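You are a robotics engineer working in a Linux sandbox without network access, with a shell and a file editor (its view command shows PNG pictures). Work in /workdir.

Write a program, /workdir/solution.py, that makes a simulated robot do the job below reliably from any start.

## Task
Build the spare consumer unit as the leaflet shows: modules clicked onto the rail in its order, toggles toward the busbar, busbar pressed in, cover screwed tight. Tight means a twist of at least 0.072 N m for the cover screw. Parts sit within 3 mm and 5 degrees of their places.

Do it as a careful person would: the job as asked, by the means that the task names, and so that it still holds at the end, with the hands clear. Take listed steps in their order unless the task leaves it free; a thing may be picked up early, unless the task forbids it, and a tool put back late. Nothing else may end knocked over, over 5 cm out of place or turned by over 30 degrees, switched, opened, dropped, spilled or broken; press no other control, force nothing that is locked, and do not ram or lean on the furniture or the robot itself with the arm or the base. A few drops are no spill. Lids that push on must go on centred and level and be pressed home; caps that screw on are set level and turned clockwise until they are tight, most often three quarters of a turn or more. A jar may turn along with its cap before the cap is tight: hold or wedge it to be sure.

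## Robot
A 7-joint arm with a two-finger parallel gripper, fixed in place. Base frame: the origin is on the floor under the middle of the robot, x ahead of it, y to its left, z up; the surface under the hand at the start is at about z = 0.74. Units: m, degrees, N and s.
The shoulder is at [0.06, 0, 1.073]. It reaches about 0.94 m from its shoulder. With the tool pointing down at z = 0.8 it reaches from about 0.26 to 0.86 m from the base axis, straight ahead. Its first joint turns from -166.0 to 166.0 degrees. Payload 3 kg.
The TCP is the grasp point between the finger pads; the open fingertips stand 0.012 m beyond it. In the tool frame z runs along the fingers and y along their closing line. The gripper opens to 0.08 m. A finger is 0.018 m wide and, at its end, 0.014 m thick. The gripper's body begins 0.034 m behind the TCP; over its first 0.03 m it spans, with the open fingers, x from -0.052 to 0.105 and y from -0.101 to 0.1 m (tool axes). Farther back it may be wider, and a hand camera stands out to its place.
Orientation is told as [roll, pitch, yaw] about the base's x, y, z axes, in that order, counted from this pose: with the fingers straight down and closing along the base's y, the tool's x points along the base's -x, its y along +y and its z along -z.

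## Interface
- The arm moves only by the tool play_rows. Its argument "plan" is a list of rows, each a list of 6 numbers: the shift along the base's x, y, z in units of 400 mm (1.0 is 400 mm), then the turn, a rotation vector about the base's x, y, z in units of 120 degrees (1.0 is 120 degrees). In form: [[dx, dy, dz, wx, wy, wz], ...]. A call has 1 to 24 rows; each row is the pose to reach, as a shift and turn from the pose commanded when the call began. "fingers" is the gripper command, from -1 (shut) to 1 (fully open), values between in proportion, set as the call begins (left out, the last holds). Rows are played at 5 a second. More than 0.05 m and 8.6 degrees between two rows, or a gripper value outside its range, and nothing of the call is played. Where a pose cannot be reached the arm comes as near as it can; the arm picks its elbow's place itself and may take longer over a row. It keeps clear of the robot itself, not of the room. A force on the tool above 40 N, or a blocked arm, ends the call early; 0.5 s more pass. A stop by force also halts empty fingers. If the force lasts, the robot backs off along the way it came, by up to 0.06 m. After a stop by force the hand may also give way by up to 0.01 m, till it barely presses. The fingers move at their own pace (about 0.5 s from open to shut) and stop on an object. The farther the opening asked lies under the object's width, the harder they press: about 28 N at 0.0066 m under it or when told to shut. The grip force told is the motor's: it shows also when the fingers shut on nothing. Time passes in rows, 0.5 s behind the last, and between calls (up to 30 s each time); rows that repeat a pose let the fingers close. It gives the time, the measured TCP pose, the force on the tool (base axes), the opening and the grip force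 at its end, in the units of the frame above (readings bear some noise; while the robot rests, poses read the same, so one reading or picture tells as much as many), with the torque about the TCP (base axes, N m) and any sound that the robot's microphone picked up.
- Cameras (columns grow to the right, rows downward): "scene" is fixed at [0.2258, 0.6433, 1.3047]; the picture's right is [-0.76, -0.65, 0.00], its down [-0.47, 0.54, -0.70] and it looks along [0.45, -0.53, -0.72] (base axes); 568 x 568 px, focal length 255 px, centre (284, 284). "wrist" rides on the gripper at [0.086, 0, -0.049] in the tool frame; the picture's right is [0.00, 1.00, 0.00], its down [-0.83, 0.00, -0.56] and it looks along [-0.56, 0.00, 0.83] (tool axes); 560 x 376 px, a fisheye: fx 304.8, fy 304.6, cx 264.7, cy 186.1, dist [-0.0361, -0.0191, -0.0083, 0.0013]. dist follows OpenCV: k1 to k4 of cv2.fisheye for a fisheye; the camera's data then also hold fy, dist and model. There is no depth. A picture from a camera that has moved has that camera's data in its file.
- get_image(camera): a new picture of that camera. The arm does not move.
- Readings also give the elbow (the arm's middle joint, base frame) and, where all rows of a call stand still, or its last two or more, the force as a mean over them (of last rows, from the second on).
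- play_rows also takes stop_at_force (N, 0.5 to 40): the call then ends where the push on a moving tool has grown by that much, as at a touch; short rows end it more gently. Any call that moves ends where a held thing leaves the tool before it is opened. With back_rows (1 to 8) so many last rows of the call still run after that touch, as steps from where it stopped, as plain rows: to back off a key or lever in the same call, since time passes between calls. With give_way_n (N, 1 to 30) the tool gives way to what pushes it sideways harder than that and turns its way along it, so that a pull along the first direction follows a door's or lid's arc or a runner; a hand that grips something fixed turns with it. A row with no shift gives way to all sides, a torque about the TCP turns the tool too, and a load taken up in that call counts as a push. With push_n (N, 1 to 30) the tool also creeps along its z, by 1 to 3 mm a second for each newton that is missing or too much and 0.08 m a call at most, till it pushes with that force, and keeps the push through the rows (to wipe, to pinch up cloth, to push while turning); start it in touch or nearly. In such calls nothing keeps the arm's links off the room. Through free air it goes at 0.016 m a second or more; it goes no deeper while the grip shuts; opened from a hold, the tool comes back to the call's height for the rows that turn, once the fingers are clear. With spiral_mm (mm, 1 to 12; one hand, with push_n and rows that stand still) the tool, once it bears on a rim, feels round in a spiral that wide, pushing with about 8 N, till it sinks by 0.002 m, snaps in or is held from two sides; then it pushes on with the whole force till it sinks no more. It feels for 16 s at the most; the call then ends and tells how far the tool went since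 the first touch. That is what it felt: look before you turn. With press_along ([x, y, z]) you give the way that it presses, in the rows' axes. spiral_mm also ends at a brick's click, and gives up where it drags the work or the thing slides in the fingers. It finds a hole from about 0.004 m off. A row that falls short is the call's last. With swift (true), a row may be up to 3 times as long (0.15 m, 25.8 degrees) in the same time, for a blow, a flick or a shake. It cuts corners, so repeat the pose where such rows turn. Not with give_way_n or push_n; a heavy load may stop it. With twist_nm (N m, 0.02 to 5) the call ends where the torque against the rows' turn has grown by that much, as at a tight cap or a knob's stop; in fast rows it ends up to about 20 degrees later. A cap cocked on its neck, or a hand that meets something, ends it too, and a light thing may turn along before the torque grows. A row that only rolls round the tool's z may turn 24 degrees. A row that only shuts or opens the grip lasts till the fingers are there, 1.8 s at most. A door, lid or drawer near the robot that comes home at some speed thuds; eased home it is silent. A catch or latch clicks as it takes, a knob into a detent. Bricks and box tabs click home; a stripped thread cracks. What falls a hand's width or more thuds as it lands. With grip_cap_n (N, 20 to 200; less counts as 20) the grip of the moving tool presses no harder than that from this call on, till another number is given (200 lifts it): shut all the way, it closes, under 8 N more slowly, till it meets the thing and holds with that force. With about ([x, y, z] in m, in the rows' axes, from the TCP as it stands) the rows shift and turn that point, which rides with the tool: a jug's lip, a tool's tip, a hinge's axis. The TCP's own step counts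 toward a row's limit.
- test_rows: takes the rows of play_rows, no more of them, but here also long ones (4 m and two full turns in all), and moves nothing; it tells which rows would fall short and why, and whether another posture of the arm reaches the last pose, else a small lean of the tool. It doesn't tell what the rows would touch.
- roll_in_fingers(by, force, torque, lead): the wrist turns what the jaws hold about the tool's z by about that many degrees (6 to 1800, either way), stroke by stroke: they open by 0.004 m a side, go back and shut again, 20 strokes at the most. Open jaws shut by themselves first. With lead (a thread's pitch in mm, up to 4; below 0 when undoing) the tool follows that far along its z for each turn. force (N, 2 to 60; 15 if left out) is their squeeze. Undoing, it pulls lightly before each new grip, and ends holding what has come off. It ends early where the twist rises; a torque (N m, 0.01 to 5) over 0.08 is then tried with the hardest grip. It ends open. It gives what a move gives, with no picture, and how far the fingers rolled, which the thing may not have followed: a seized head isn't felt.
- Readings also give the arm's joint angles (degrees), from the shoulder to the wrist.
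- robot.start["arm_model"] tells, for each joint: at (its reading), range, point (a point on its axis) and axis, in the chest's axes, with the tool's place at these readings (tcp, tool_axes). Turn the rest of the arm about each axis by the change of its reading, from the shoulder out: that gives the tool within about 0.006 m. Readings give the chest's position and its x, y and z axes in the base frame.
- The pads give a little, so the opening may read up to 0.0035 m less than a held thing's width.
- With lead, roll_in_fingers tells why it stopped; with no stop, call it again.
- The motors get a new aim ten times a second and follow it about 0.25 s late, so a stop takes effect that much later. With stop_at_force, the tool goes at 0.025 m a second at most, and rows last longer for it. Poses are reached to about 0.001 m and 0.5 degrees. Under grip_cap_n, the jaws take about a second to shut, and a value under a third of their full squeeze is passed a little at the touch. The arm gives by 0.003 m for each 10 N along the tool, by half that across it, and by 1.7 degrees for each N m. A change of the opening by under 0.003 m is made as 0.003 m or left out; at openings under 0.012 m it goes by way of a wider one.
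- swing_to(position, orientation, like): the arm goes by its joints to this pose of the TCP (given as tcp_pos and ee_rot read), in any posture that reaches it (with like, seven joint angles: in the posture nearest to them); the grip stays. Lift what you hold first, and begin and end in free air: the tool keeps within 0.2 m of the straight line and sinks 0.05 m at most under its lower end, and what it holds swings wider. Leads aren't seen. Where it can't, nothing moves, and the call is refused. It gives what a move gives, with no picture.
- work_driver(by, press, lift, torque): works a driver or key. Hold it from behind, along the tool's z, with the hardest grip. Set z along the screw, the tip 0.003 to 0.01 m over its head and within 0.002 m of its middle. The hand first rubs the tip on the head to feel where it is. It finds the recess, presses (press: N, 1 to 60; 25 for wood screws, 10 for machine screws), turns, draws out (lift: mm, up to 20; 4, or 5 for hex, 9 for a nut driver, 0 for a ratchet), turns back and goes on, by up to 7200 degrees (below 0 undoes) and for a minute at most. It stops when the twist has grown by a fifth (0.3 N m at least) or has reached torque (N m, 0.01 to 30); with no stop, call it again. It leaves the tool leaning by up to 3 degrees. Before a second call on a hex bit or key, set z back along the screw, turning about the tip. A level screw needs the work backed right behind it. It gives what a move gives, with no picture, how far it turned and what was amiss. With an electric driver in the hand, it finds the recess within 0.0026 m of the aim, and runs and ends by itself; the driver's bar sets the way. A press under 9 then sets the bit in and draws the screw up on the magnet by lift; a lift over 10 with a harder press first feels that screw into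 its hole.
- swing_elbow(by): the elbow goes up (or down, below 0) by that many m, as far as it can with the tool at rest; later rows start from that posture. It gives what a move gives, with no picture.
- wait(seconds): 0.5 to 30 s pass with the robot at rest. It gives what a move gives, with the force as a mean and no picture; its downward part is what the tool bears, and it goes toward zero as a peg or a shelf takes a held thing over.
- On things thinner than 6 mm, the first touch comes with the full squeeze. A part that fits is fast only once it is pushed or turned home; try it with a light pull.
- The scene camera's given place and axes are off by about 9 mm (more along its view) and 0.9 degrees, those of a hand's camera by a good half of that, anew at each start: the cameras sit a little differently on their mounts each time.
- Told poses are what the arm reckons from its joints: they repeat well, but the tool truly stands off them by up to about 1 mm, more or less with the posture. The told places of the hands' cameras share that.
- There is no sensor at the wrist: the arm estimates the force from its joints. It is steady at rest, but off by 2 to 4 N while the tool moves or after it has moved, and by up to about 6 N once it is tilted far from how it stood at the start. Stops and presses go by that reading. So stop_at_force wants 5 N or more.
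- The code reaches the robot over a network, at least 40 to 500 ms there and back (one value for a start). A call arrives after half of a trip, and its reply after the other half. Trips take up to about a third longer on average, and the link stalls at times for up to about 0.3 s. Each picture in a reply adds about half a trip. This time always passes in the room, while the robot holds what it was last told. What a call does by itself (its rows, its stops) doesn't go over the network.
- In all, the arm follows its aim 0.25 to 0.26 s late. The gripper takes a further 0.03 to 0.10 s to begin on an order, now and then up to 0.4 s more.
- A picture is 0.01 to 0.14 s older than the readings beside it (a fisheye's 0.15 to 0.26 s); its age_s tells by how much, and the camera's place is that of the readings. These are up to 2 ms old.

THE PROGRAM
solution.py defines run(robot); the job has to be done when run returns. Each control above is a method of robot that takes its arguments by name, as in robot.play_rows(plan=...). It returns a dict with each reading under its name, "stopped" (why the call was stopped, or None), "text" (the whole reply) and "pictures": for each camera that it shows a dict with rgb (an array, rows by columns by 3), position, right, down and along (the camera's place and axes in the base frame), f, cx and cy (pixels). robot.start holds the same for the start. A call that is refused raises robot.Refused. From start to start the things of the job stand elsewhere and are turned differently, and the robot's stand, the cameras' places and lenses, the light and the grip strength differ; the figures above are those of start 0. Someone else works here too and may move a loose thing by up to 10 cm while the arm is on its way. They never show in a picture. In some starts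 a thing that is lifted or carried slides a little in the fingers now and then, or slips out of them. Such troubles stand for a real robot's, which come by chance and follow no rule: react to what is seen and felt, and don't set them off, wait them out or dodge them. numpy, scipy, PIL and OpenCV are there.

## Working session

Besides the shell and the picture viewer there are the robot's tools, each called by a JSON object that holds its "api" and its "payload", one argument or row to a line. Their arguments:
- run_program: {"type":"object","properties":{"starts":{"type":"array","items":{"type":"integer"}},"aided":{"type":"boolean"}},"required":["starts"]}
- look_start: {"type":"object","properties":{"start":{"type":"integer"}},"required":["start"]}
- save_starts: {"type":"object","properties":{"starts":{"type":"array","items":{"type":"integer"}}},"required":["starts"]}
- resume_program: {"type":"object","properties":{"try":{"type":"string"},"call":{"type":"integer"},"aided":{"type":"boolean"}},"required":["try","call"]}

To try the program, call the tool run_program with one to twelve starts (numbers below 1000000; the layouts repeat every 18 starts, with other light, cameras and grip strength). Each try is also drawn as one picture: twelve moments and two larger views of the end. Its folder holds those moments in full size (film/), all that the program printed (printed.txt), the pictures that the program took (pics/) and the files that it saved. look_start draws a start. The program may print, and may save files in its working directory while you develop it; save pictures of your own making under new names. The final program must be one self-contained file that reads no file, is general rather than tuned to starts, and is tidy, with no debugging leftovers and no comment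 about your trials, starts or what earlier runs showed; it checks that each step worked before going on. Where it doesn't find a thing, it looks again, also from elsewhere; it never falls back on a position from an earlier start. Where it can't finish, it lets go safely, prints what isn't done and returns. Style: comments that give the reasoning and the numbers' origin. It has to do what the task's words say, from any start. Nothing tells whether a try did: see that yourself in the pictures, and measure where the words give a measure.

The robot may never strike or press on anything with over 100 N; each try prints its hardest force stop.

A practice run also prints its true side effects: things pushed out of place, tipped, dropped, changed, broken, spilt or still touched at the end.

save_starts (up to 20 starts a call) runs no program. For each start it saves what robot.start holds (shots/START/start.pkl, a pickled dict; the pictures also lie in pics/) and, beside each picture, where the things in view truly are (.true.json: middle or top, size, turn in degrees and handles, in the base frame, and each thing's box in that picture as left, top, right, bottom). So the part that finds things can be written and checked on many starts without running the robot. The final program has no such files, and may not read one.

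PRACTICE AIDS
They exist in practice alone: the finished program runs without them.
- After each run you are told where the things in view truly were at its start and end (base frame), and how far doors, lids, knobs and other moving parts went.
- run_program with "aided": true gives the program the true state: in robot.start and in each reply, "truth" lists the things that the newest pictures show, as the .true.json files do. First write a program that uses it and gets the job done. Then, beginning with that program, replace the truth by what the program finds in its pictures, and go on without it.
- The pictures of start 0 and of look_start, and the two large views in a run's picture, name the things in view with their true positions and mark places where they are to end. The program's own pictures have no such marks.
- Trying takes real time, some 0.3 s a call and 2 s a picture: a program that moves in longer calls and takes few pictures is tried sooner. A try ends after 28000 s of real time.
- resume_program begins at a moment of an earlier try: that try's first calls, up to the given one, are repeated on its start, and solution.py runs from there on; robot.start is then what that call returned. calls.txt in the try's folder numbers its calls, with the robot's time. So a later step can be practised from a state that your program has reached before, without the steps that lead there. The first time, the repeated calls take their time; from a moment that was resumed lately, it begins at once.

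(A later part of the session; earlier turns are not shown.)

```bash
cd /workdir; cat src/e_plan.py
```

```text
# ---------------------------------------------------------------------------- room for the hand

class Relief:
    """The height of the highest thing over each square mm of the board frame. What is
    clear of it can also come straight down to there and leave straight up."""

    CORNER, SIZE = np.array([-0.4, -0.75]), np.array([900, 1500])

    def __init__(self, things, frame):
        self.frame = frame
        heights = np.full(self.SIZE, BENCH, np.float32)
        boxes = [carry(inverse(frame) @ thing.pose, list(itertools.product(*hull)))
                 for thing in things for hull in thing.shape.slices]
        for corners in sorted(boxes, key=lambda c: c[:, 2].max()):
            footprint = cv2.convexHull(np.int32((corners[:, :2] - self.CORNER)[:, ::-1] / MM * 16))
            cv2.fillConvexPoly(heights, footprint, float(corners[:, 2].max()), shift=4)
        self.widened = {0: heights}
        self.holes = [carry(thing.pose, hole[[0, 1, 3]]) for thing in things for hole in thing.shape.holes]

    def widen(self, margin):
        if margin not in self.widened:
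            self.widened[margin] = cv2.dilate(self.widened[0], disc(2 * margin + 1))
        return self.widened[margin]

    def under(self, points, margin=0):
        """The greatest height within a margin (mm) of each point of the board frame."""
        cells = np.clip((points[..., :2] - self.CORNER) / MM + 0.5, 0, self.SIZE - 1).astype(np.int32)
        return self.widen(margin)[cells[..., 0], cells[..., 1]]

    def clearance(self, poses, points, margin):
        """For each pose: how high over all things a cloud of points stays that rides on it."""
        local = np.float32(inverse(self.frame) @ np.reshape(poses, (-1, 4, 4)))
        spots = np.float32(points) @ local[:, :3, :3].transpose(0, 2, 1) + local[:, None, :3, 3]
        return (spots[..., 2] - self.under(spots, margin)).min(1)


def swept(profile, ys, step):
    """Points round a profile in the tool's x and z, at each of the ys (mm)."""
    profile = np.array(profile, float)
    ring = np.vstack([np.linspace(a, b, int(np.ceil(np.linalg.norm(b - a) / step)), endpoint=False)
                      for a, b in zip(profile, np.roll(profile, -1, 0))])
    return np.array([(x, y, z) for x, z in ring for y in ys]) * MM


# The hand, from the task's figures: its tapered body, the camera's cube on its stalk, the
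# box on the other side, and the wrist.
FINGERTIP = 12.3 * MM
HAND = np.vstack([
    swept([(-24, -34), (24, -34), (32, -70), (32, -104), (-32, -104), (-32, -70)], np.linspace(-101, 101, 27), 9),
    swept([(70, -52), (84, -43), (100, -52), (107, -64), (100, -85), (30, -105), (30, -85)], np.linspace(-21, 21, 6), 9),
    swept([(-53, -45), (-28, -45), (-28, -104), (-53, -104)], np.linspace(-21, 21, 6), 9),
    swept([(-48, -104), (48, -104), (55, -260), (-55, -260)], np.linspace(-45, 45, 7), 16)])
FINGER = np.vstack([swept([(-9, 12.3), (9, 12.3), (9, -6), (-9, -6)], np.linspace(0, 14, 6), 3),
                    swept([(-10.5, -6), (10.5, -6), (10.5, -20), (-10.5, -20)], (0, 7, 14, 17, 20), 4),
                    swept([(-10.5, -20), (10.5, -20), (10.5, -36), (-10.5, -36)], (5, 12, 19, 23, 27), 4)])
# The forearm and the joints behind the wrist are taken as a row of balls.
BALL = 0.075 * unit(np.array(list(itertools.product((-1, -0.5, 0, 0.5, 1), (-1, -0.5, 0, 0.5, 1), (-1, -0.2)))))


def fingers(opening):
    one = FINGER + opening / 2 * Y
    return np.vstack([one, one * (1, -1, 1)])


def forearm_room(joints, relief, angles):
    """How high over all things the forearm stays in each posture. Near the wrist it bulges
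    out to one side, along the sixth joint's axis."""
    _, axes, points = joints.forward(np.radians(angles))
    elbow, wrist = points[:, 3], points[:, 5]
    middles = [wrist + (elbow - wrist) * part + aside * axes[:, 5]
               for part, aside in ((0, 0), (0, 0.06), (0.2, 0.04), (0.4, 0))]
    balls = carry(inverse(relief.frame), np.stack(middles, 1))[:, :, None] + BALL
    return (balls[..., 2] - relief.under(balls, 15)).min((1, 2))


def arm_ease(joints, relief, tools):
    """Joints.solve's ease, but -1 also where the forearm would meet something. In a hard pose
    the arm may well hold its elbow lower than the model does."""
    angles, ease = joints.solve(tools)
    return np.where(forearm_room(joints, relief, angles) > 0.04 * (ease <= HARD), ease, -1.0)


# ---------------------------------------------------------------------------- grips

# tool: the tool's pose in the part's frame; room: how far each finger stands off before it
# shuts; cost: how much less sure the grip is than the part's best one; mounts: whether the
# part can be put in its place with it; rough: whether it may turn any way in the pads.
Grip = collections.namedtuple("Grip", "tool width room cost mounts rough", defaults=[False])


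def both_ways(at, down, closing, width, room, cost, mounts=False):
    """The two grips with the TCP at a point and the fingers along down (mm)."""
    return [Grip(pose(np.array(at) * MM, np.column_stack([np.cross(y, down), y, down])),
                 width * MM, room * MM, cost, mounts) for y in (closing, -closing)]


def sin_cos(degrees):
    return np.sin(np.radians(degrees)), np.cos(np.radians(degrees))


def module_grips(shape):
    """A module is longer than the jaws open, so it is mostly taken by the ends of its nose.
    Leaning fingers turn a lying module upright, or reach a far one."""
    half = float(shape.high[1] / MM)
    grips = []
    for lean in (0, 12, 24, 35, 45, 55, 65, 75, 90):
        s, c = sin_cos(lean)
        height = 44.1 + 2 + 12.3 * c + 9 * s  # the finger's lowest corner clears the shoulder
        insets = [0] * (lean < 50) + [half] * (lean > 20) + [half - 8] * (lean > 20 and half > 12)
        for side, inset in itertools.product(BOTH if lean else (1,), insets):
            # The fingers are wider than a module, so they keep 2 mm away from its neighbour.
            grips += both_ways((0, -side * inset + 2 * (lean < 20), height), (0, side * s, -c), X, 44.8, 6,
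                               0.3 * (inset == half), mounts=lean < 20)
    for lean in (0, -20, 20, -35, 35, -50, 50):  # by the nose's sides, to move it only
        s, c = sin_cos(lean)
        grips += both_ways((0, 0, 56), (s, 0, -c), Y, 2 * half, 5, 0.3)
    for side, lean in itertools.product(BOTH, (0, -20, 20)):  # lying, from notch to nose
        s, c = sin_cos(lean)
        grips += both_ways((4, -side * (half - 1), 36.6), (s, side * c, 0), Z, 62.8, 5, 0.5)
    return grips


def busbar_grips():
    """By the ends of its tab. The fingers' end faces just clear the bar, and when they lean,
    the ground that it lies on. Leaning most, they get only half of the tab, so they go nearest."""
    grips = []
    for lean, side in itertools.product((0, 15, 25, 40, 45, 50, 55, 78, 90), BOTH):
        s, c = sin_cos(lean)
        x = 3.5 - 9 * c if lean > 20 else 0
        z = (17.3 if 30 < lean < 60 else 18.3) + (9 * s if x - 9 * c > -4.2 else (x + 4.2) * s / c)
        grips += both_ways((side * (x - 12.3 * s), 0, z + 12.3 * c), (side * s, 0, -c), Y, 27.8, 6, 0, mounts=lean < 55)
    # Lying, from its back to its prongs' tips, to move it only. Of a leaning finger, the part
    # that is lower than the prongs lies 5 mm behind the middle of its end.
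    for side, (lean, y) in itertools.product(BOTH, [(0, 0), *itertools.product((0, -30, 30), (-27, 27, -45, 45))]):
        s, c = sin_cos(lean)
        width = 16.8 if y else 25.8
        grips += both_ways((side * (3.5 - 12.3 * c - 9 * abs(s)), y + 5 * np.sign(lean) - 12.3 * s, width / 2),
                           (side * c, s, 0), Z, width, 5, 1 + abs(y) / 40 + abs(lean) / 10)
    return grips


def cover_grips():
    return [grip for side, lean in itertools.product(BOTH, (0, -15, 15)) for s, c in [sin_cos(lean)]
            for grip in both_ways((46 * side, 0, 40.2 + 12.3 * c + 9 * abs(s)), (0, s, -c), X, 11.4, 8,
                                  abs(lean) / 10, mounts=True)]


def screw_grips():
    """By the head, which comes 2.5 mm inside the fingers' ends and as far inside their
    corners, so that leaning fingers reach it on the ground. Leaning by 50 degrees there, the
    most that the hand allows, they have to lean by 31 degrees to hold it upright."""
    grips = both_ways((0, 0, 8.8), -Z, X, 8.4, 4, 0, mounts=True)
    for lean, x in itertools.product((31, 41, 56, 81, 106, 130, 155), (-6.2, 0, 6.2)):
        s, c = sin_cos(lean)
        grips += both_ways((0, x * c + 9.8 * s, -2 - x * s + 9.8 * c), (0, -s, -c), X, 8.4, 4,
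                           0.5 * (lean > 31), mounts=lean < 45)
    return grips


def driver_grips():
    """By the handle, so near to its butt that this can swing in between the fingers; by the
    handle's neck or, at a pinch, by the shank to move it only."""
    places = ((178, 32.5, (57, 72, 87), 0), (135, 28.5, (60, 87, 115), 1), (116, 25.5, (60, 87, 115), 2),
              (92, 5.4, (87, 110), 6))
    return [grip for z, width, leans, cost in places for lean, room in itertools.product(leans, (6, 3))
            for s, c in [sin_cos(lean)] for up in [1 if width > 6 else 5]
            for grip in both_ways((0, up * s, z + up * c), (0, -s, -c), X, width, room, cost + (room < 6), lean == 57)]


class Part(Thing):
    """A loose thing with its grips and its place in the unit (base's frame). It is the same
    again when turned about its z by any of spins."""

    def __init__(self, name, shape, place, grips, spins=(0,)):
        super().__init__(name, shape)
        self.place, self.grips, self.spins = place, grips, spins
        self.home = None  # where it lay when it was first taken
        self.mounted, self.tight = False, False
        self.failures = []  # the tool's poses at which something went wrong with it
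        # True edge fits have merits from 0.33 up, false ones up to 0.15. A screw's silhouette
        # gives 0.75 or more, a stain on the bench up to 0.6.
        self.least_merit = 0.65 if shape is SCREW else 0.2

    def spun(self, where):
        return [where @ turn(Z, spin) for spin in self.spins]


Move = collections.namedtuple("Move", "part start grip goal final cost")


class Planner:
    """Finds the cheapest way to bring a part to its place, by one grip or by way of
    free places on the bench where it is put down and taken anew."""

    def __init__(self, joints, part, others, frame):
        self.joints, self.part, self.others, self.frame = joints, part, others, frame
        self.relief = Relief(others, frame)

    def strain(self, tools):
        """What the arm's posture adds to the cost of each pose, and each failure there before."""
        parts = np.array_split(tools, 1 + len(tools) // 1000)
        ease = np.concatenate([arm_ease(self.joints, self.relief, part) for part in parts])
        costs = np.where(ease > 4, np.maximum(0, 20 - ease) ** 2 / 50 + 5 * (ease <= HARD), np.inf)
        for failed in self.part.failures:
            costs += 2 * (np.abs((tools - failed) * (1, 1, 1, 10)).max((1, 2)) < 0.15)  # 9 degrees, 15 mm
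        return costs

    def costs(self, poses, grips=None):
        """For each of the part's poses and each grip: its cost, or infinity."""
        relief, grips = self.relief, grips or self.part.grips
        tools = np.reshape(poses, (-1, 1, 4, 4)) @ np.array([grip.tool for grip in grips])
        tilt = np.degrees(np.arccos(np.clip(-tools[..., 2, 2], -1, 1)))
        costs = np.where((tilt < 76) & (np.abs(tools[..., 2, 1]) < 0.4), (tilt / 50) ** 2, np.inf)
        for k, grip in enumerate(grips):
            tips = fingers(grip.width + 2 * grip.room)
            # Cloud, margin beside it (mm) and under it, and the cost of having less.
            for cloud, beside, below, cost in ((tips, 1, 0.2 * MM, np.inf), (HAND, 5, 1.5 * MM, np.inf),
                                               (tips, 5, 0, 1), (HAND, 15, 6 * MM, 1)):
                live = np.flatnonzero(np.isfinite(costs[:, k]))
                costs[live, k] += np.where(relief.clearance(tools[live, k], cloud, beside) > below, 0, cost)
            costs[:, k] += grip.cost
        live = np.isfinite(costs)
        if live.any():
            costs[live] += self.strain(tools[live])
        return costs

    def free_places(self, keep_off=None, rests=None):
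        """Resting poses on the roomiest flat spots of board and bench that the arm reaches
        well, away from a point that is to be cleared."""
        relief, shape = self.relief, self.part.shape
        spots = grid(0.6, 0.01)
        x0, x1, y0, y1 = BENCH_TOP
        inside = np.minimum.reduce([spots[:, 0] - x0, x1 - spots[:, 0], spots[:, 1] - y0, y1 - spots[:, 1]])
        reach = np.linalg.norm((carry(self.frame, spots) - self.joints.points[0])[:, :2], axis=1)
        spots = spots[(inside > 0.05) & (reach > 0.33) & (reach < 0.74)]
        if keep_off is not None:
            spots = spots[np.linalg.norm((carry(self.frame, spots) - keep_off)[:, :2], axis=1) > 0.17]
        spots[:, 2] = ground_under(carry(self.frame, spots), self.frame)
        # Roomy is far from the things that stand high, and from any step.
        cells = np.int32((spots[:, :2] - relief.CORNER) / MM).T
        heights = relief.widen(0)
        to_high, to_step = (cv2.distanceTransform(np.uint8(free), cv2.DIST_L2, 3)[cells[0], cells[1]] for free in
                            (heights < 25 * MM, relief.widen(1) == heights))
        roominess = np.where(to_step > 14, np.minimum(to_high, 130) + 2 * np.minimum(to_step, 50), -1)
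        places = []
        for _ in range(16):
            best = roominess.argmax()
            if roominess[best] < 0:
                break
            roominess[np.linalg.norm(spots - spots[best], axis=1) < 0.06] = -1
            for rotation, yaw in itertools.product(rests or shape.rests, range(0, 360, 30)):
                place = pose(spots[best]) @ turn(Z, yaw) @ lowered(shape, rotation)
                points = carry(place, shape.skin[::2])
                level = spots[best, 2]
                if relief.under(points, 5).max() < level + MM and relief.under(points).min() > level - MM \
                        and points[:, 0].min() > x0 + 0.01 and np.abs(points[:, 1]).max() < y1 - 0.01:
                    places.append(self.frame @ place)
        return places

    def ladders(self):
        """A lying busbar has to be turned by 90 degrees, but at the unit the hand can lean by only
        25 with ease. So on its way it may lean on the board's edge like a ladder, prongs down."""
        places, tilt = [], 28
        s, c = sin_cos(tilt)
        for side, y in itertools.product(BOTH, np.arange(-0.35, 0.36, 0.05)) if self.part.shape is BUSBAR else ():
            edge = (BOARD.low if side > 0 else BOARD.high)[0]
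            place = self.frame @ shift(edge - side * (4.7 * MM - BENCH * s) / c, y, BENCH) @ turn(Y, side * tilt)
            if all(t.distance(carry(place, BUSBAR.edges[::9])).min() > 0.012 for t in self.others if t.shape is not BOARD):
                places.append(place)
        return places

    def enters_part(self, where, grip):
        """Whether the open fingers would come down on the part itself, as they may on a tilted one."""
        tips = carry(grip.tool, fingers(grip.width + 2 * grip.room)[::2])
        return any(self.part.shape.distance(tips + lift * where[2, :3]).min() < 0 for lift in np.arange(0, 0.02, 0.002))

    def first_move(self, goals, stops=()):
        """The first move of the cheapest way to one of the goals, or None; without goals, it
        ends on one of the stops. Each putting down costs 3, each metre carried to it 2."""
        part = self.part
        starts, places = part.spun(part.pose), [*goals, *stops]
        taking = self.costs(starts)
        for start, grip in np.argwhere(np.isfinite(taking)) if not part.shape.round else ():
            taking[start, grip] += 6 * self.enters_part(starts[start], part.grips[grip])
        if not places or not np.isfinite(taking).any():
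            return None
        costs = self.costs(places)
        costs[:len(goals), [not grip.mounts for grip in part.grips]] = np.inf
        away = np.array([np.linalg.norm(place[:3, 3] - starts[0][:3, 3]) for place in places])
        left = np.r_[np.zeros(len(goals)), np.full(len(stops), np.inf)]
        for _ in range(3):
            by_grip = (costs + left[:, None]).min(0)
            left = np.minimum(left, (costs + by_grip).min(1) + 3 + 2 * away)
        if not goals:  # where it is easily taken again
            left = costs.min(1) + 2 * away
        total = taking.min(0) + costs + left[:, None]
        place, grip = np.unravel_index(total.argmin(), total.shape)
        if np.isfinite(total.min()):
            return Move(part, starts[taking[:, grip].argmin()], part.grips[grip], places[place],
                        bool(place < len(goals)), total.min())
        return None

    def hand_turns(self, step, pitches, rolls):
        """Orientations of the tool, and the cost of each one's lean."""
        angles = list(itertools.product(range(0, 360, step), pitches, rolls))
        return (np.array([self.frame @ tool_pose((0, 0, 0), yaw, pitch) @ turn(X, roll) for yaw, pitch, roll in angles]),
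                np.abs(angles) @ (0, 1 / 30, 1 / 10))

    def screw_pinches(self):
        """(tool, opening, cost) with the fingers just over the ground and the head between them."""
        part = self.part
        tips, head = fingers(25 * MM), carry(part.pose, -2 * MM * Z)
        ground = self.frame[2, 3] + self.relief.under(carry(inverse(self.frame) @ part.pose, SCREW_RINGS)).min()
        ground = max(ground, carry(part.pose, SCREW_RINGS)[:, 2].min() - 2 * MM)
        for tool, cost in zip(*self.hand_turns(10, (0, -2, 2, -4, 4, -7, 7, -12, 12, -20, 20, -30, 30),
                                               (0, -2.5, 2.5, -5, 5, -10, 10))):
            sunk = (tips @ tool[2, :3]).min()
            skew = abs(tool[:3, 1] @ part.pose[:3, 2])  # best held across or end to end
            for along in (0, -3, 3, -6, 6):
                at = part.middle + along * MM * tool[:3, 0]
                at = at + (ground + 0.5 * MM - sunk - at[2]) / tool[2, 2] * tool[:3, 2]
                x, _, z = np.abs((head - at) @ tool[:3, :3]) / MM
                if x < 10 and z < 12:
                    yield pose(at, tool[:3, :3]), 25, \
                        cost + 3 * skew * np.sqrt(1 - skew ** 2) + max(0, x - 5) / 2 + max(0, z - 9)

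    def face_pinches(self):
        """(tool, opening, cost) with the pads within 35 degrees of two opposite faces."""
        part, shape = self.part, self.part.shape
        turns, costs = self.hand_turns(15, (0, -15, 15, -30, 30, -45, 45), (0, -8, 8, -16, 16))
        depths, cells = np.arange(1, 72) * MM, set()
        for point, normal in zip(shape.skin, shape.normals):
            solid = depths[shape.distance(point - np.outer(depths, normal)) < 0]
            width = solid.max(initial=MM)
            middle = point - normal * width / 2
            cell = (*np.round(middle / (5 * shape.step)), *np.round(np.abs(normal) * 2))
            if width < min(69, 1.5 * len(solid)) * MM and cell not in cells:
                cells.add(cell)
                skews = np.degrees(np.arccos(np.minimum(np.abs(turns[:, :3, 1] @ part.pose[:3, :3] @ normal), 1)))
                lever = np.linalg.norm(middle - shape.middle) / (25 * MM)
                for k, shallow, room in itertools.product(np.flatnonzero(skews < 35), (0, 1), (12, 24)):
                    at = carry(part.pose, middle) - 7 * MM * shallow * turns[k, :3, 2]
                    yield pose(at, turns[k, :3, :3]), min(80, 4 * round((width / MM + room) / 4)), \
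                        costs[k] + skews[k] / 15 + lever + shallow

    def pinch(self):
        """For a part in a tight spot or an odd pose: a move to a free place with any pose of the
        hand that gets some of it between the pads, however it then turns in them. Or None."""
        part, screw = self.part, self.part.shape is SCREW
        options = list(self.screw_pinches() if screw else self.face_pinches())
        if not options:
            return None
        tools, openings, costs = map(np.array, zip(*options))
        relief = self.relief if screw else Relief([*self.others, part], self.frame)
        for body, beside, below, cost in ((False, 1, 0.2 * MM, np.inf), (True, 1, MM, np.inf), (False, 3, 0, 1),
                                          (True, 3, 2 * MM, 2), (True, 6, 3 * MM, 1), (True, 12, 6 * MM, 1)):
            for opening in set(openings):
                live, cloud = np.flatnonzero(np.isfinite(costs) & (openings == opening)), fingers(opening * MM)
                for some in np.array_split(live, 1 + len(live) // 500):
                    costs[some] += np.where(relief.clearance(tools[some], HAND if body else cloud, beside) > below, 0, cost)
        best = np.argsort(costs)[:600]
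        costs = costs[best] + self.strain(tools[best])
        if not np.isfinite(costs.min()):
            return None
        best = best[costs.argmin()]
        grip = Grip(inverse(part.pose) @ tools[best], (openings[best] - 6) * MM, 3 * MM, 0, False, rough=True)
        goal = self.landing(grip)
        return None if goal is None else Move(part, part.pose, grip, goal, False, 4 + costs.min())

    def landing(self, grip):
        """Where to let a pinched part go: on a free place, with the hand leant so that the part is
        near to a pose in which it rests, and will be easily taken from that. Or None."""
        part, shape, options = self.part, self.part.shape, []
        tips = carry(grip.tool, fingers(grip.width + 2 * grip.room))
        for pitch, roll in itertools.product(range(-45, 46, 15), (0, -22, 22)):
            held = tool_pose((0, 0, 0), 0, pitch) @ turn(X, roll) @ inverse(pose(rotation=grip.tool[:3, :3]))
            tilts = [min(np.linalg.norm(held[2, :3] - spun[2, :3]) for spun in part.spun(rest)) for rest in shape.rests]
            drop = max(0, -carry(lowered(shape, held), tips)[:, 2].min())
            options.append((2 * min(tilts) + 0.6 * tilts[0] + drop / (20 * MM) + abs(pitch) / 150 + abs(roll) / 60, held, drop))
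        for _, held, drop in sorted(options, key=lambda option: option[0])[:4]:
            places = np.reshape(self.free_places(part.middle, [held]), (-1, 4, 4))
            if len(places):
                costs = self.costs(shift(z=drop + 2 * MM) @ places, [grip])[:, 0] + np.minimum(self.costs(places).min(1), 10) \
                    + 4 * np.linalg.norm(places[:, :3, 3] - part.middle, axis=1)
                if np.isfinite(costs.min()):
                    return shift(z=drop + 2 * MM) @ places[costs.argmin()]
        return None


def next_move(joints, part, goals, things, frame):
    """The next move that brings a part nearer to its goals: of the part itself, or else
    of one of the fewest loose neighbours without which there is room to take it."""
    def planner(mover, gone=()):
        return Planner(joints, mover, [t for t in things if t is not mover and t not in gone], frame)

    def best(planner, pinching):
        direct = planner.first_move(goals)
        if direct and direct.cost < 3.5:  # no way by a stop costs less
            return direct
        move = planner.first_move(goals, planner.free_places() + planner.ladders() if goals else planner.free_places(part.middle))
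        pinch = pinching and (not move or move.cost > 9) and planner.pinch()
        return pinch if pinch and (not move or pinch.cost + 3 < move.cost) else move

    near = sorted((t for t in things if t is not part and isinstance(t, Part) and not t.mounted),
                  key=lambda t: t.distance([part.middle])[0])[:5]
    groups = [gone for count in range(5) for gone in itertools.combinations(near, count)]
    # A pinch does a screw no harm. For the other parts it is the last resort.
    for pinching, gone in itertools.product((False, True)[part.shape is SCREW:], groups):
        move = best(planner(part, gone), pinching)
        if move and not gone:
            return move
        for mover in map(planner, gone if move else ()):
            move = mover.first_move((), mover.free_places(part.middle)) or pinching and mover.pinch()
            if move:
                return move
    raise Trouble(f"there is no way to take the {part.name}")
```

```bash
cd /workdir; cat src/g_hand.py
```

```text
# ---------------------------------------------------------------------------- taking and putting

TOUCH = 6        # N; the force reading drifts by up to 4 N while the arm moves
# How far a held thing may be off in the tool's frame: the pads centre it and square it up.
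HELD = np.array([0.004, 0.0003, 0.004, 0.01, 0.1, 0.01])


def spots(reach_x, reach_y, step):
    """Offsets that fill an ellipse, from its middle outward."""
    offsets = grid(max(reach_x, reach_y), step)[:, :2]
    sizes = np.hypot(*(offsets / (reach_x, reach_y)).T)
    return offsets[np.argsort(sizes, kind="stable")[:np.sum(sizes <= 1)]]


def squared_up(in_hand, planned):
    """A part's pose in the tool's frame once the pads have centred it and turned its faces
    parallel to them, which leaves only its shifts along them and its turn between them."""
    error = in_hand @ inverse(planned)
    return shift(error[0, 3], 0, error[2, 3]) @ turn(Y, np.degrees(rotation_between(planned, in_hand)[1])) @ planned


class Hand:
    """Takes parts, carries them and puts them down."""

    def __init__(self, bench):
        self.bench, self.arm = bench, bench.arm
        self.move, self.seen = None, None

    def tool_for(self, where):
        """The tool's pose that puts the held part there."""
        return where @ inverse(self.bench.in_hand)

    @property
    def held_pose(self):
        return self.arm.pose @ self.bench.in_hand

    def holds(self):
        """The pads give by up to 3.5 mm, also round a screw's shank."""
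        grip = self.move.grip
        least = 1.5 * MM if grip.rough else grip.width - 3.5 * MM
        return least < self.arm.opening < grip.width + 2 * MM and self.arm.reply["finger_force"] > 5

    def check_hold(self):
        if not self.holds():
            raise Trouble(f"the {self.bench.held.name} is not in the fingers")

    def feel(self, goal, force=TOUCH, step=0.003):
        """Goes toward a pose until the tool touches something; tells whether it did. The force
        reading may stop it in free air, so a stop counts only if 2 mm more won't move it."""
        arm, touched = self.arm, False
        way = unit(goal[:3, 3] - arm.aim[:3, 3])
        for _ in range(6):
            stopped = arm.play(arm.line(arm.aim, goal, step), stop_at_force=force)
            arm.aim = here = arm.pose
            if stopped:
                arm.play([pose(2 * MM * way) @ here] * 2)
                touched = (arm.pose - here)[:3, 3] @ way < 0.8 * MM
                arm.play([arm.pose])
            if self.bench.held:
                self.check_hold()
            if touched or not stopped or (goal - arm.pose)[:3, 3] @ way < 0:
                break
        return touched

    def rise(self, height):
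        self.arm.move(shift(z=height) @ self.arm.aim, step=0.015)

    def fetch(self, part, park=False):
        """Ends with the part in a grip in which it can be mounted, or with park, leaves it on
        a free place instead."""
        bench, mover, views = self.bench, part, None
        for _ in range(20):
            views = views or bench.locate(mover)
            anchor = bench.frame if part is bench.driver else bench.base.pose
            goals = [] if park else part.spun(anchor @ part.place)
            move = next_move(self.arm.joints, part, goals, bench.things(), bench.frame)
            if move.part is not mover:
                mover, views = move.part, None
            elif self.take(move, views):
                if move.final:
                    part.place = inverse(anchor) @ move.goal
                    return
                self.put(move.goal)
                if park and mover is part:
                    return
                mover, views = part, None
        raise Trouble(f"the {part.name} can't be brought into a good grip")

    def take(self, move, views):
        """Takes the part, unless a last look from just above shows that the plan is stale."""
        bench, arm, part, grip = self.bench, self.arm, move.part, move.grip
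        part.pose, self.move = move.start, move
        arm.grip(grip.width + 2 * grip.room)
        try:
            bench.travel(shift(z=0.05) @ part.pose @ grip.tool)
            if forearm_room(arm.joints, Relief(bench.things(), bench.frame), [arm.reply["joint angles"]]) < 0.045:
                raise NoWay("the forearm would come down on something")
        except NoWay:
            part.failures += [part.pose @ grip.tool] * 3
            return False
        views.append(bench.snap())
        if not bench.measure(part, views):
            raise Trouble(f"the {part.name} has moved")
        moved, degrees = part.middle - carry(move.start, part.shape.middle), gap(part.pose, move.start)[1]
        if np.linalg.norm(moved) > 3 * MM or degrees > (10 if part.shape is SCREW else 4) and not grip.rough:
            return False
        if grip.rough:  # there is no room to go anywhere else
            part.pose = move.start
        self.lower_to(part, grip)
        if part.home is None:
            part.home = part.pose
        arm.grip(0)
        if not self.holds():
            raise Trouble(f"the fingers missed the {part.name}")
        bench.held, bench.in_hand = part, squared_up(inverse(arm.pose) @ part.pose, inverse(grip.tool))
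        if not part.shape.round and not grip.rough:
            self.seen = self.sighting(bench.in_hand)
            if self.seen is None:
                self.let_go()
                raise Trouble(f"the {part.name} isn't in the fingers as planned")
        self.rise(0.03)
        self.check_hold()
        return True

    def lower_to(self, part, grip):
        """Brings the open fingers down round a part. The pictures tell heights only to 1.5 mm,
        so fingers that are to come nearer to the ground than that feel for it."""
        bench, arm, tool = self.bench, self.arm, part.pose @ grip.tool
        spare = Relief(bench.things(part), bench.frame).clearance(tool, fingers(arm.opening), 0)[0]
        arm.move(shift(z=0.035) @ tool)
        near = spare < 1.5 * MM
        if self.feel(shift(z=0.005 * near) @ tool, TOUCH + 1, 0.005) \
                or near and self.feel(shift(z=-0.004) @ tool, TOUCH + 1, 0.0015):
            higher = arm.pose[2, 3] + min(spare, MM) - tool[2, 3]
            if higher > 3 * MM:
                raise Trouble(f"the fingers met something on their way to the {part.name}")
            if near:
                part.pose = shift(z=higher) @ part.pose
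            tool = shift(z=higher) @ tool
        arm.settle(tool)

    def sighting(self, guess, view=None):
        """The held part's pose in the tool's frame as a picture shows it, or None."""
        bench = self.bench
        view, others, tool = view or bench.snap(), bench.things(), self.arm.pose
        fits = []
        for tilt in (0, 0, -6, 6, -14, 14, -25, 25):
            trial = bench.held.placed(tool @ turn(Y, tilt) @ guess)
            if fits:  # it isn't where it was
                slide(trial, [view], others, grid(0.012, 0.001, tool[:3, 0], tool[:3, 2]))
            share = fit([trial], [view], others, (8, 6, 4, 3, 2, 2), HELD, tool[:3, :3])
            fits.append((share, inverse(tool) @ trial.pose))
            if fits[0][0] > 0.5:
                break
        merit, seen = max(fits, key=lambda f: f[0])
        return seen if merit > 0.3 else None

    def inspect(self):
        """Looks whether the part has slid in the fingers, and gives the view. From so near, a fit
        is off by up to 2 mm along the line of sight, but by the same each time: its change counts."""
        bench = self.bench
        self.check_hold()
        view = bench.snap()
        if bench.held.shape.round or self.move.grip.rough:
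            return view
        seen = self.sighting(self.seen, view)
        if seen is None:
            raise Trouble(f"it is unclear how the {bench.held.name} sits in the fingers")
        # A slide along the pads shows in the picture's rows; the fit's own scatter stays under 3.
        old, new = (carry(view.tool @ m, bench.held.shape.edges) for m in (self.seen, seen))
        shown = view.sees(old)
        rows = np.abs(view.project(new) - view.project(old))[shown, 1]
        if rows.mean() > 3 and np.linalg.norm(new - old, axis=1).mean() > 1.5 * MM:
            bench.in_hand, self.seen = seen @ inverse(self.seen) @ bench.in_hand, seen
        return view

    def press(self, most):
        """Presses straight down from a touch until something snaps, then eases off. The arm
        springs sideways under load, so the aim gives way to the side force that this makes."""
        arm = self.arm
        snaps, zero = arm.heard["snap"], arm.force
        for depth in [4, 2.5] + [1.5] * 10:
            aside = np.clip((arm.force - zero)[:2], -5, 5) * 0.2 * MM
            arm.play([shift(*aside, -depth * MM) @ arm.aim] * 2)
            if arm.heard["snap"] > snaps or arm.force[2] > most:
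                break
        arm.play([arm.pose] * 2)
        return arm.heard["snap"] > snaps

    def touch(self, point, yaw):
        """Feels for a point from above with the shut fingers; gives how much higher it is."""
        tool = tool_pose(point + FINGERTIP * Z, yaw)
        self.arm.grip(0)
        self.bench.travel(shift(z=0.015) @ tool)
        self.feel(shift(z=-0.008) @ tool, step=0.002)
        return self.arm.pose[2, 3] - tool[2, 3]

    def poke(self, point, yaw, most):
        """Presses on a point from above with the shut fingers."""
        if self.touch(point, yaw) > -5 * MM:
            self.press(most)
        self.rise(0.02)

    def let_go(self, where=None):
        self.bench.held.pose = self.held_pose if where is None else where
        self.arm.grip(self.move.grip.width + 2 * self.move.grip.room)
        self.bench.held = None
        self.rise(0.05)

    def put(self, where, inspect=True):
        """Sets the held part down on a free place."""
        self.bench.travel(shift(z=0.03) @ self.tool_for(where), spare=0.02 * self.move.grip.rough)
        if inspect:
            self.inspect()
        tool = self.tool_for(where)
        self.arm.move(shift(z=0.028) @ tool)
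        self.feel(shift(z=-0.015 if self.move.grip.rough else -0.005) @ tool)
        self.let_go(None if self.move.grip.rough else where)

    def set_down_here(self):
        arm = self.arm
        arm.aim = arm.pose
        if self.bench.held and self.holds():
            self.feel(shift(z=self.bench.frame[2, 3] + BENCH - arm.pose[2, 3]) @ arm.pose, step=0.005)
            self.let_go()

    def free(self):
        """After trouble: ends with empty fingers well above the bench. A part that is still
        held is set down; one that has slipped out is looked for."""
        bench, arm, move = self.bench, self.arm, self.move
        arm.play([arm.pose] * 2)
        arm.aim = arm.pose
        if move:
            move.part.failures.append((move.goal if bench.held and self.holds() else move.start) @ move.grip.tool)
        if bench.held and self.holds():
            planner = Planner(arm.joints, bench.held, bench.things(), bench.frame)
            places = [move.start] + planner.free_places()
            try:
                self.put(places[planner.costs(places, [move.grip]).argmin()], inspect=False)
            except Trouble:
                self.set_down_here()
        lost, last_seen = bench.held, bench.held and bench.held.placed(self.held_pose).middle
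        bench.held = self.move = None
        if arm.opening > 2 * MM and arm.reply["finger_force"] > 5:  # they have shut on something unplanned
            arm.grip(arm.opening + 0.008)
        if bench.frame is not None:
            arm.play(arm.line(arm.aim, shift(z=max(0, bench.frame[2, 3] + 0.14 - arm.aim[2, 3])) @ arm.aim, 0.015))
            arm.aim = arm.pose
        if lost:
            bench.search(lost, last_seen)
```

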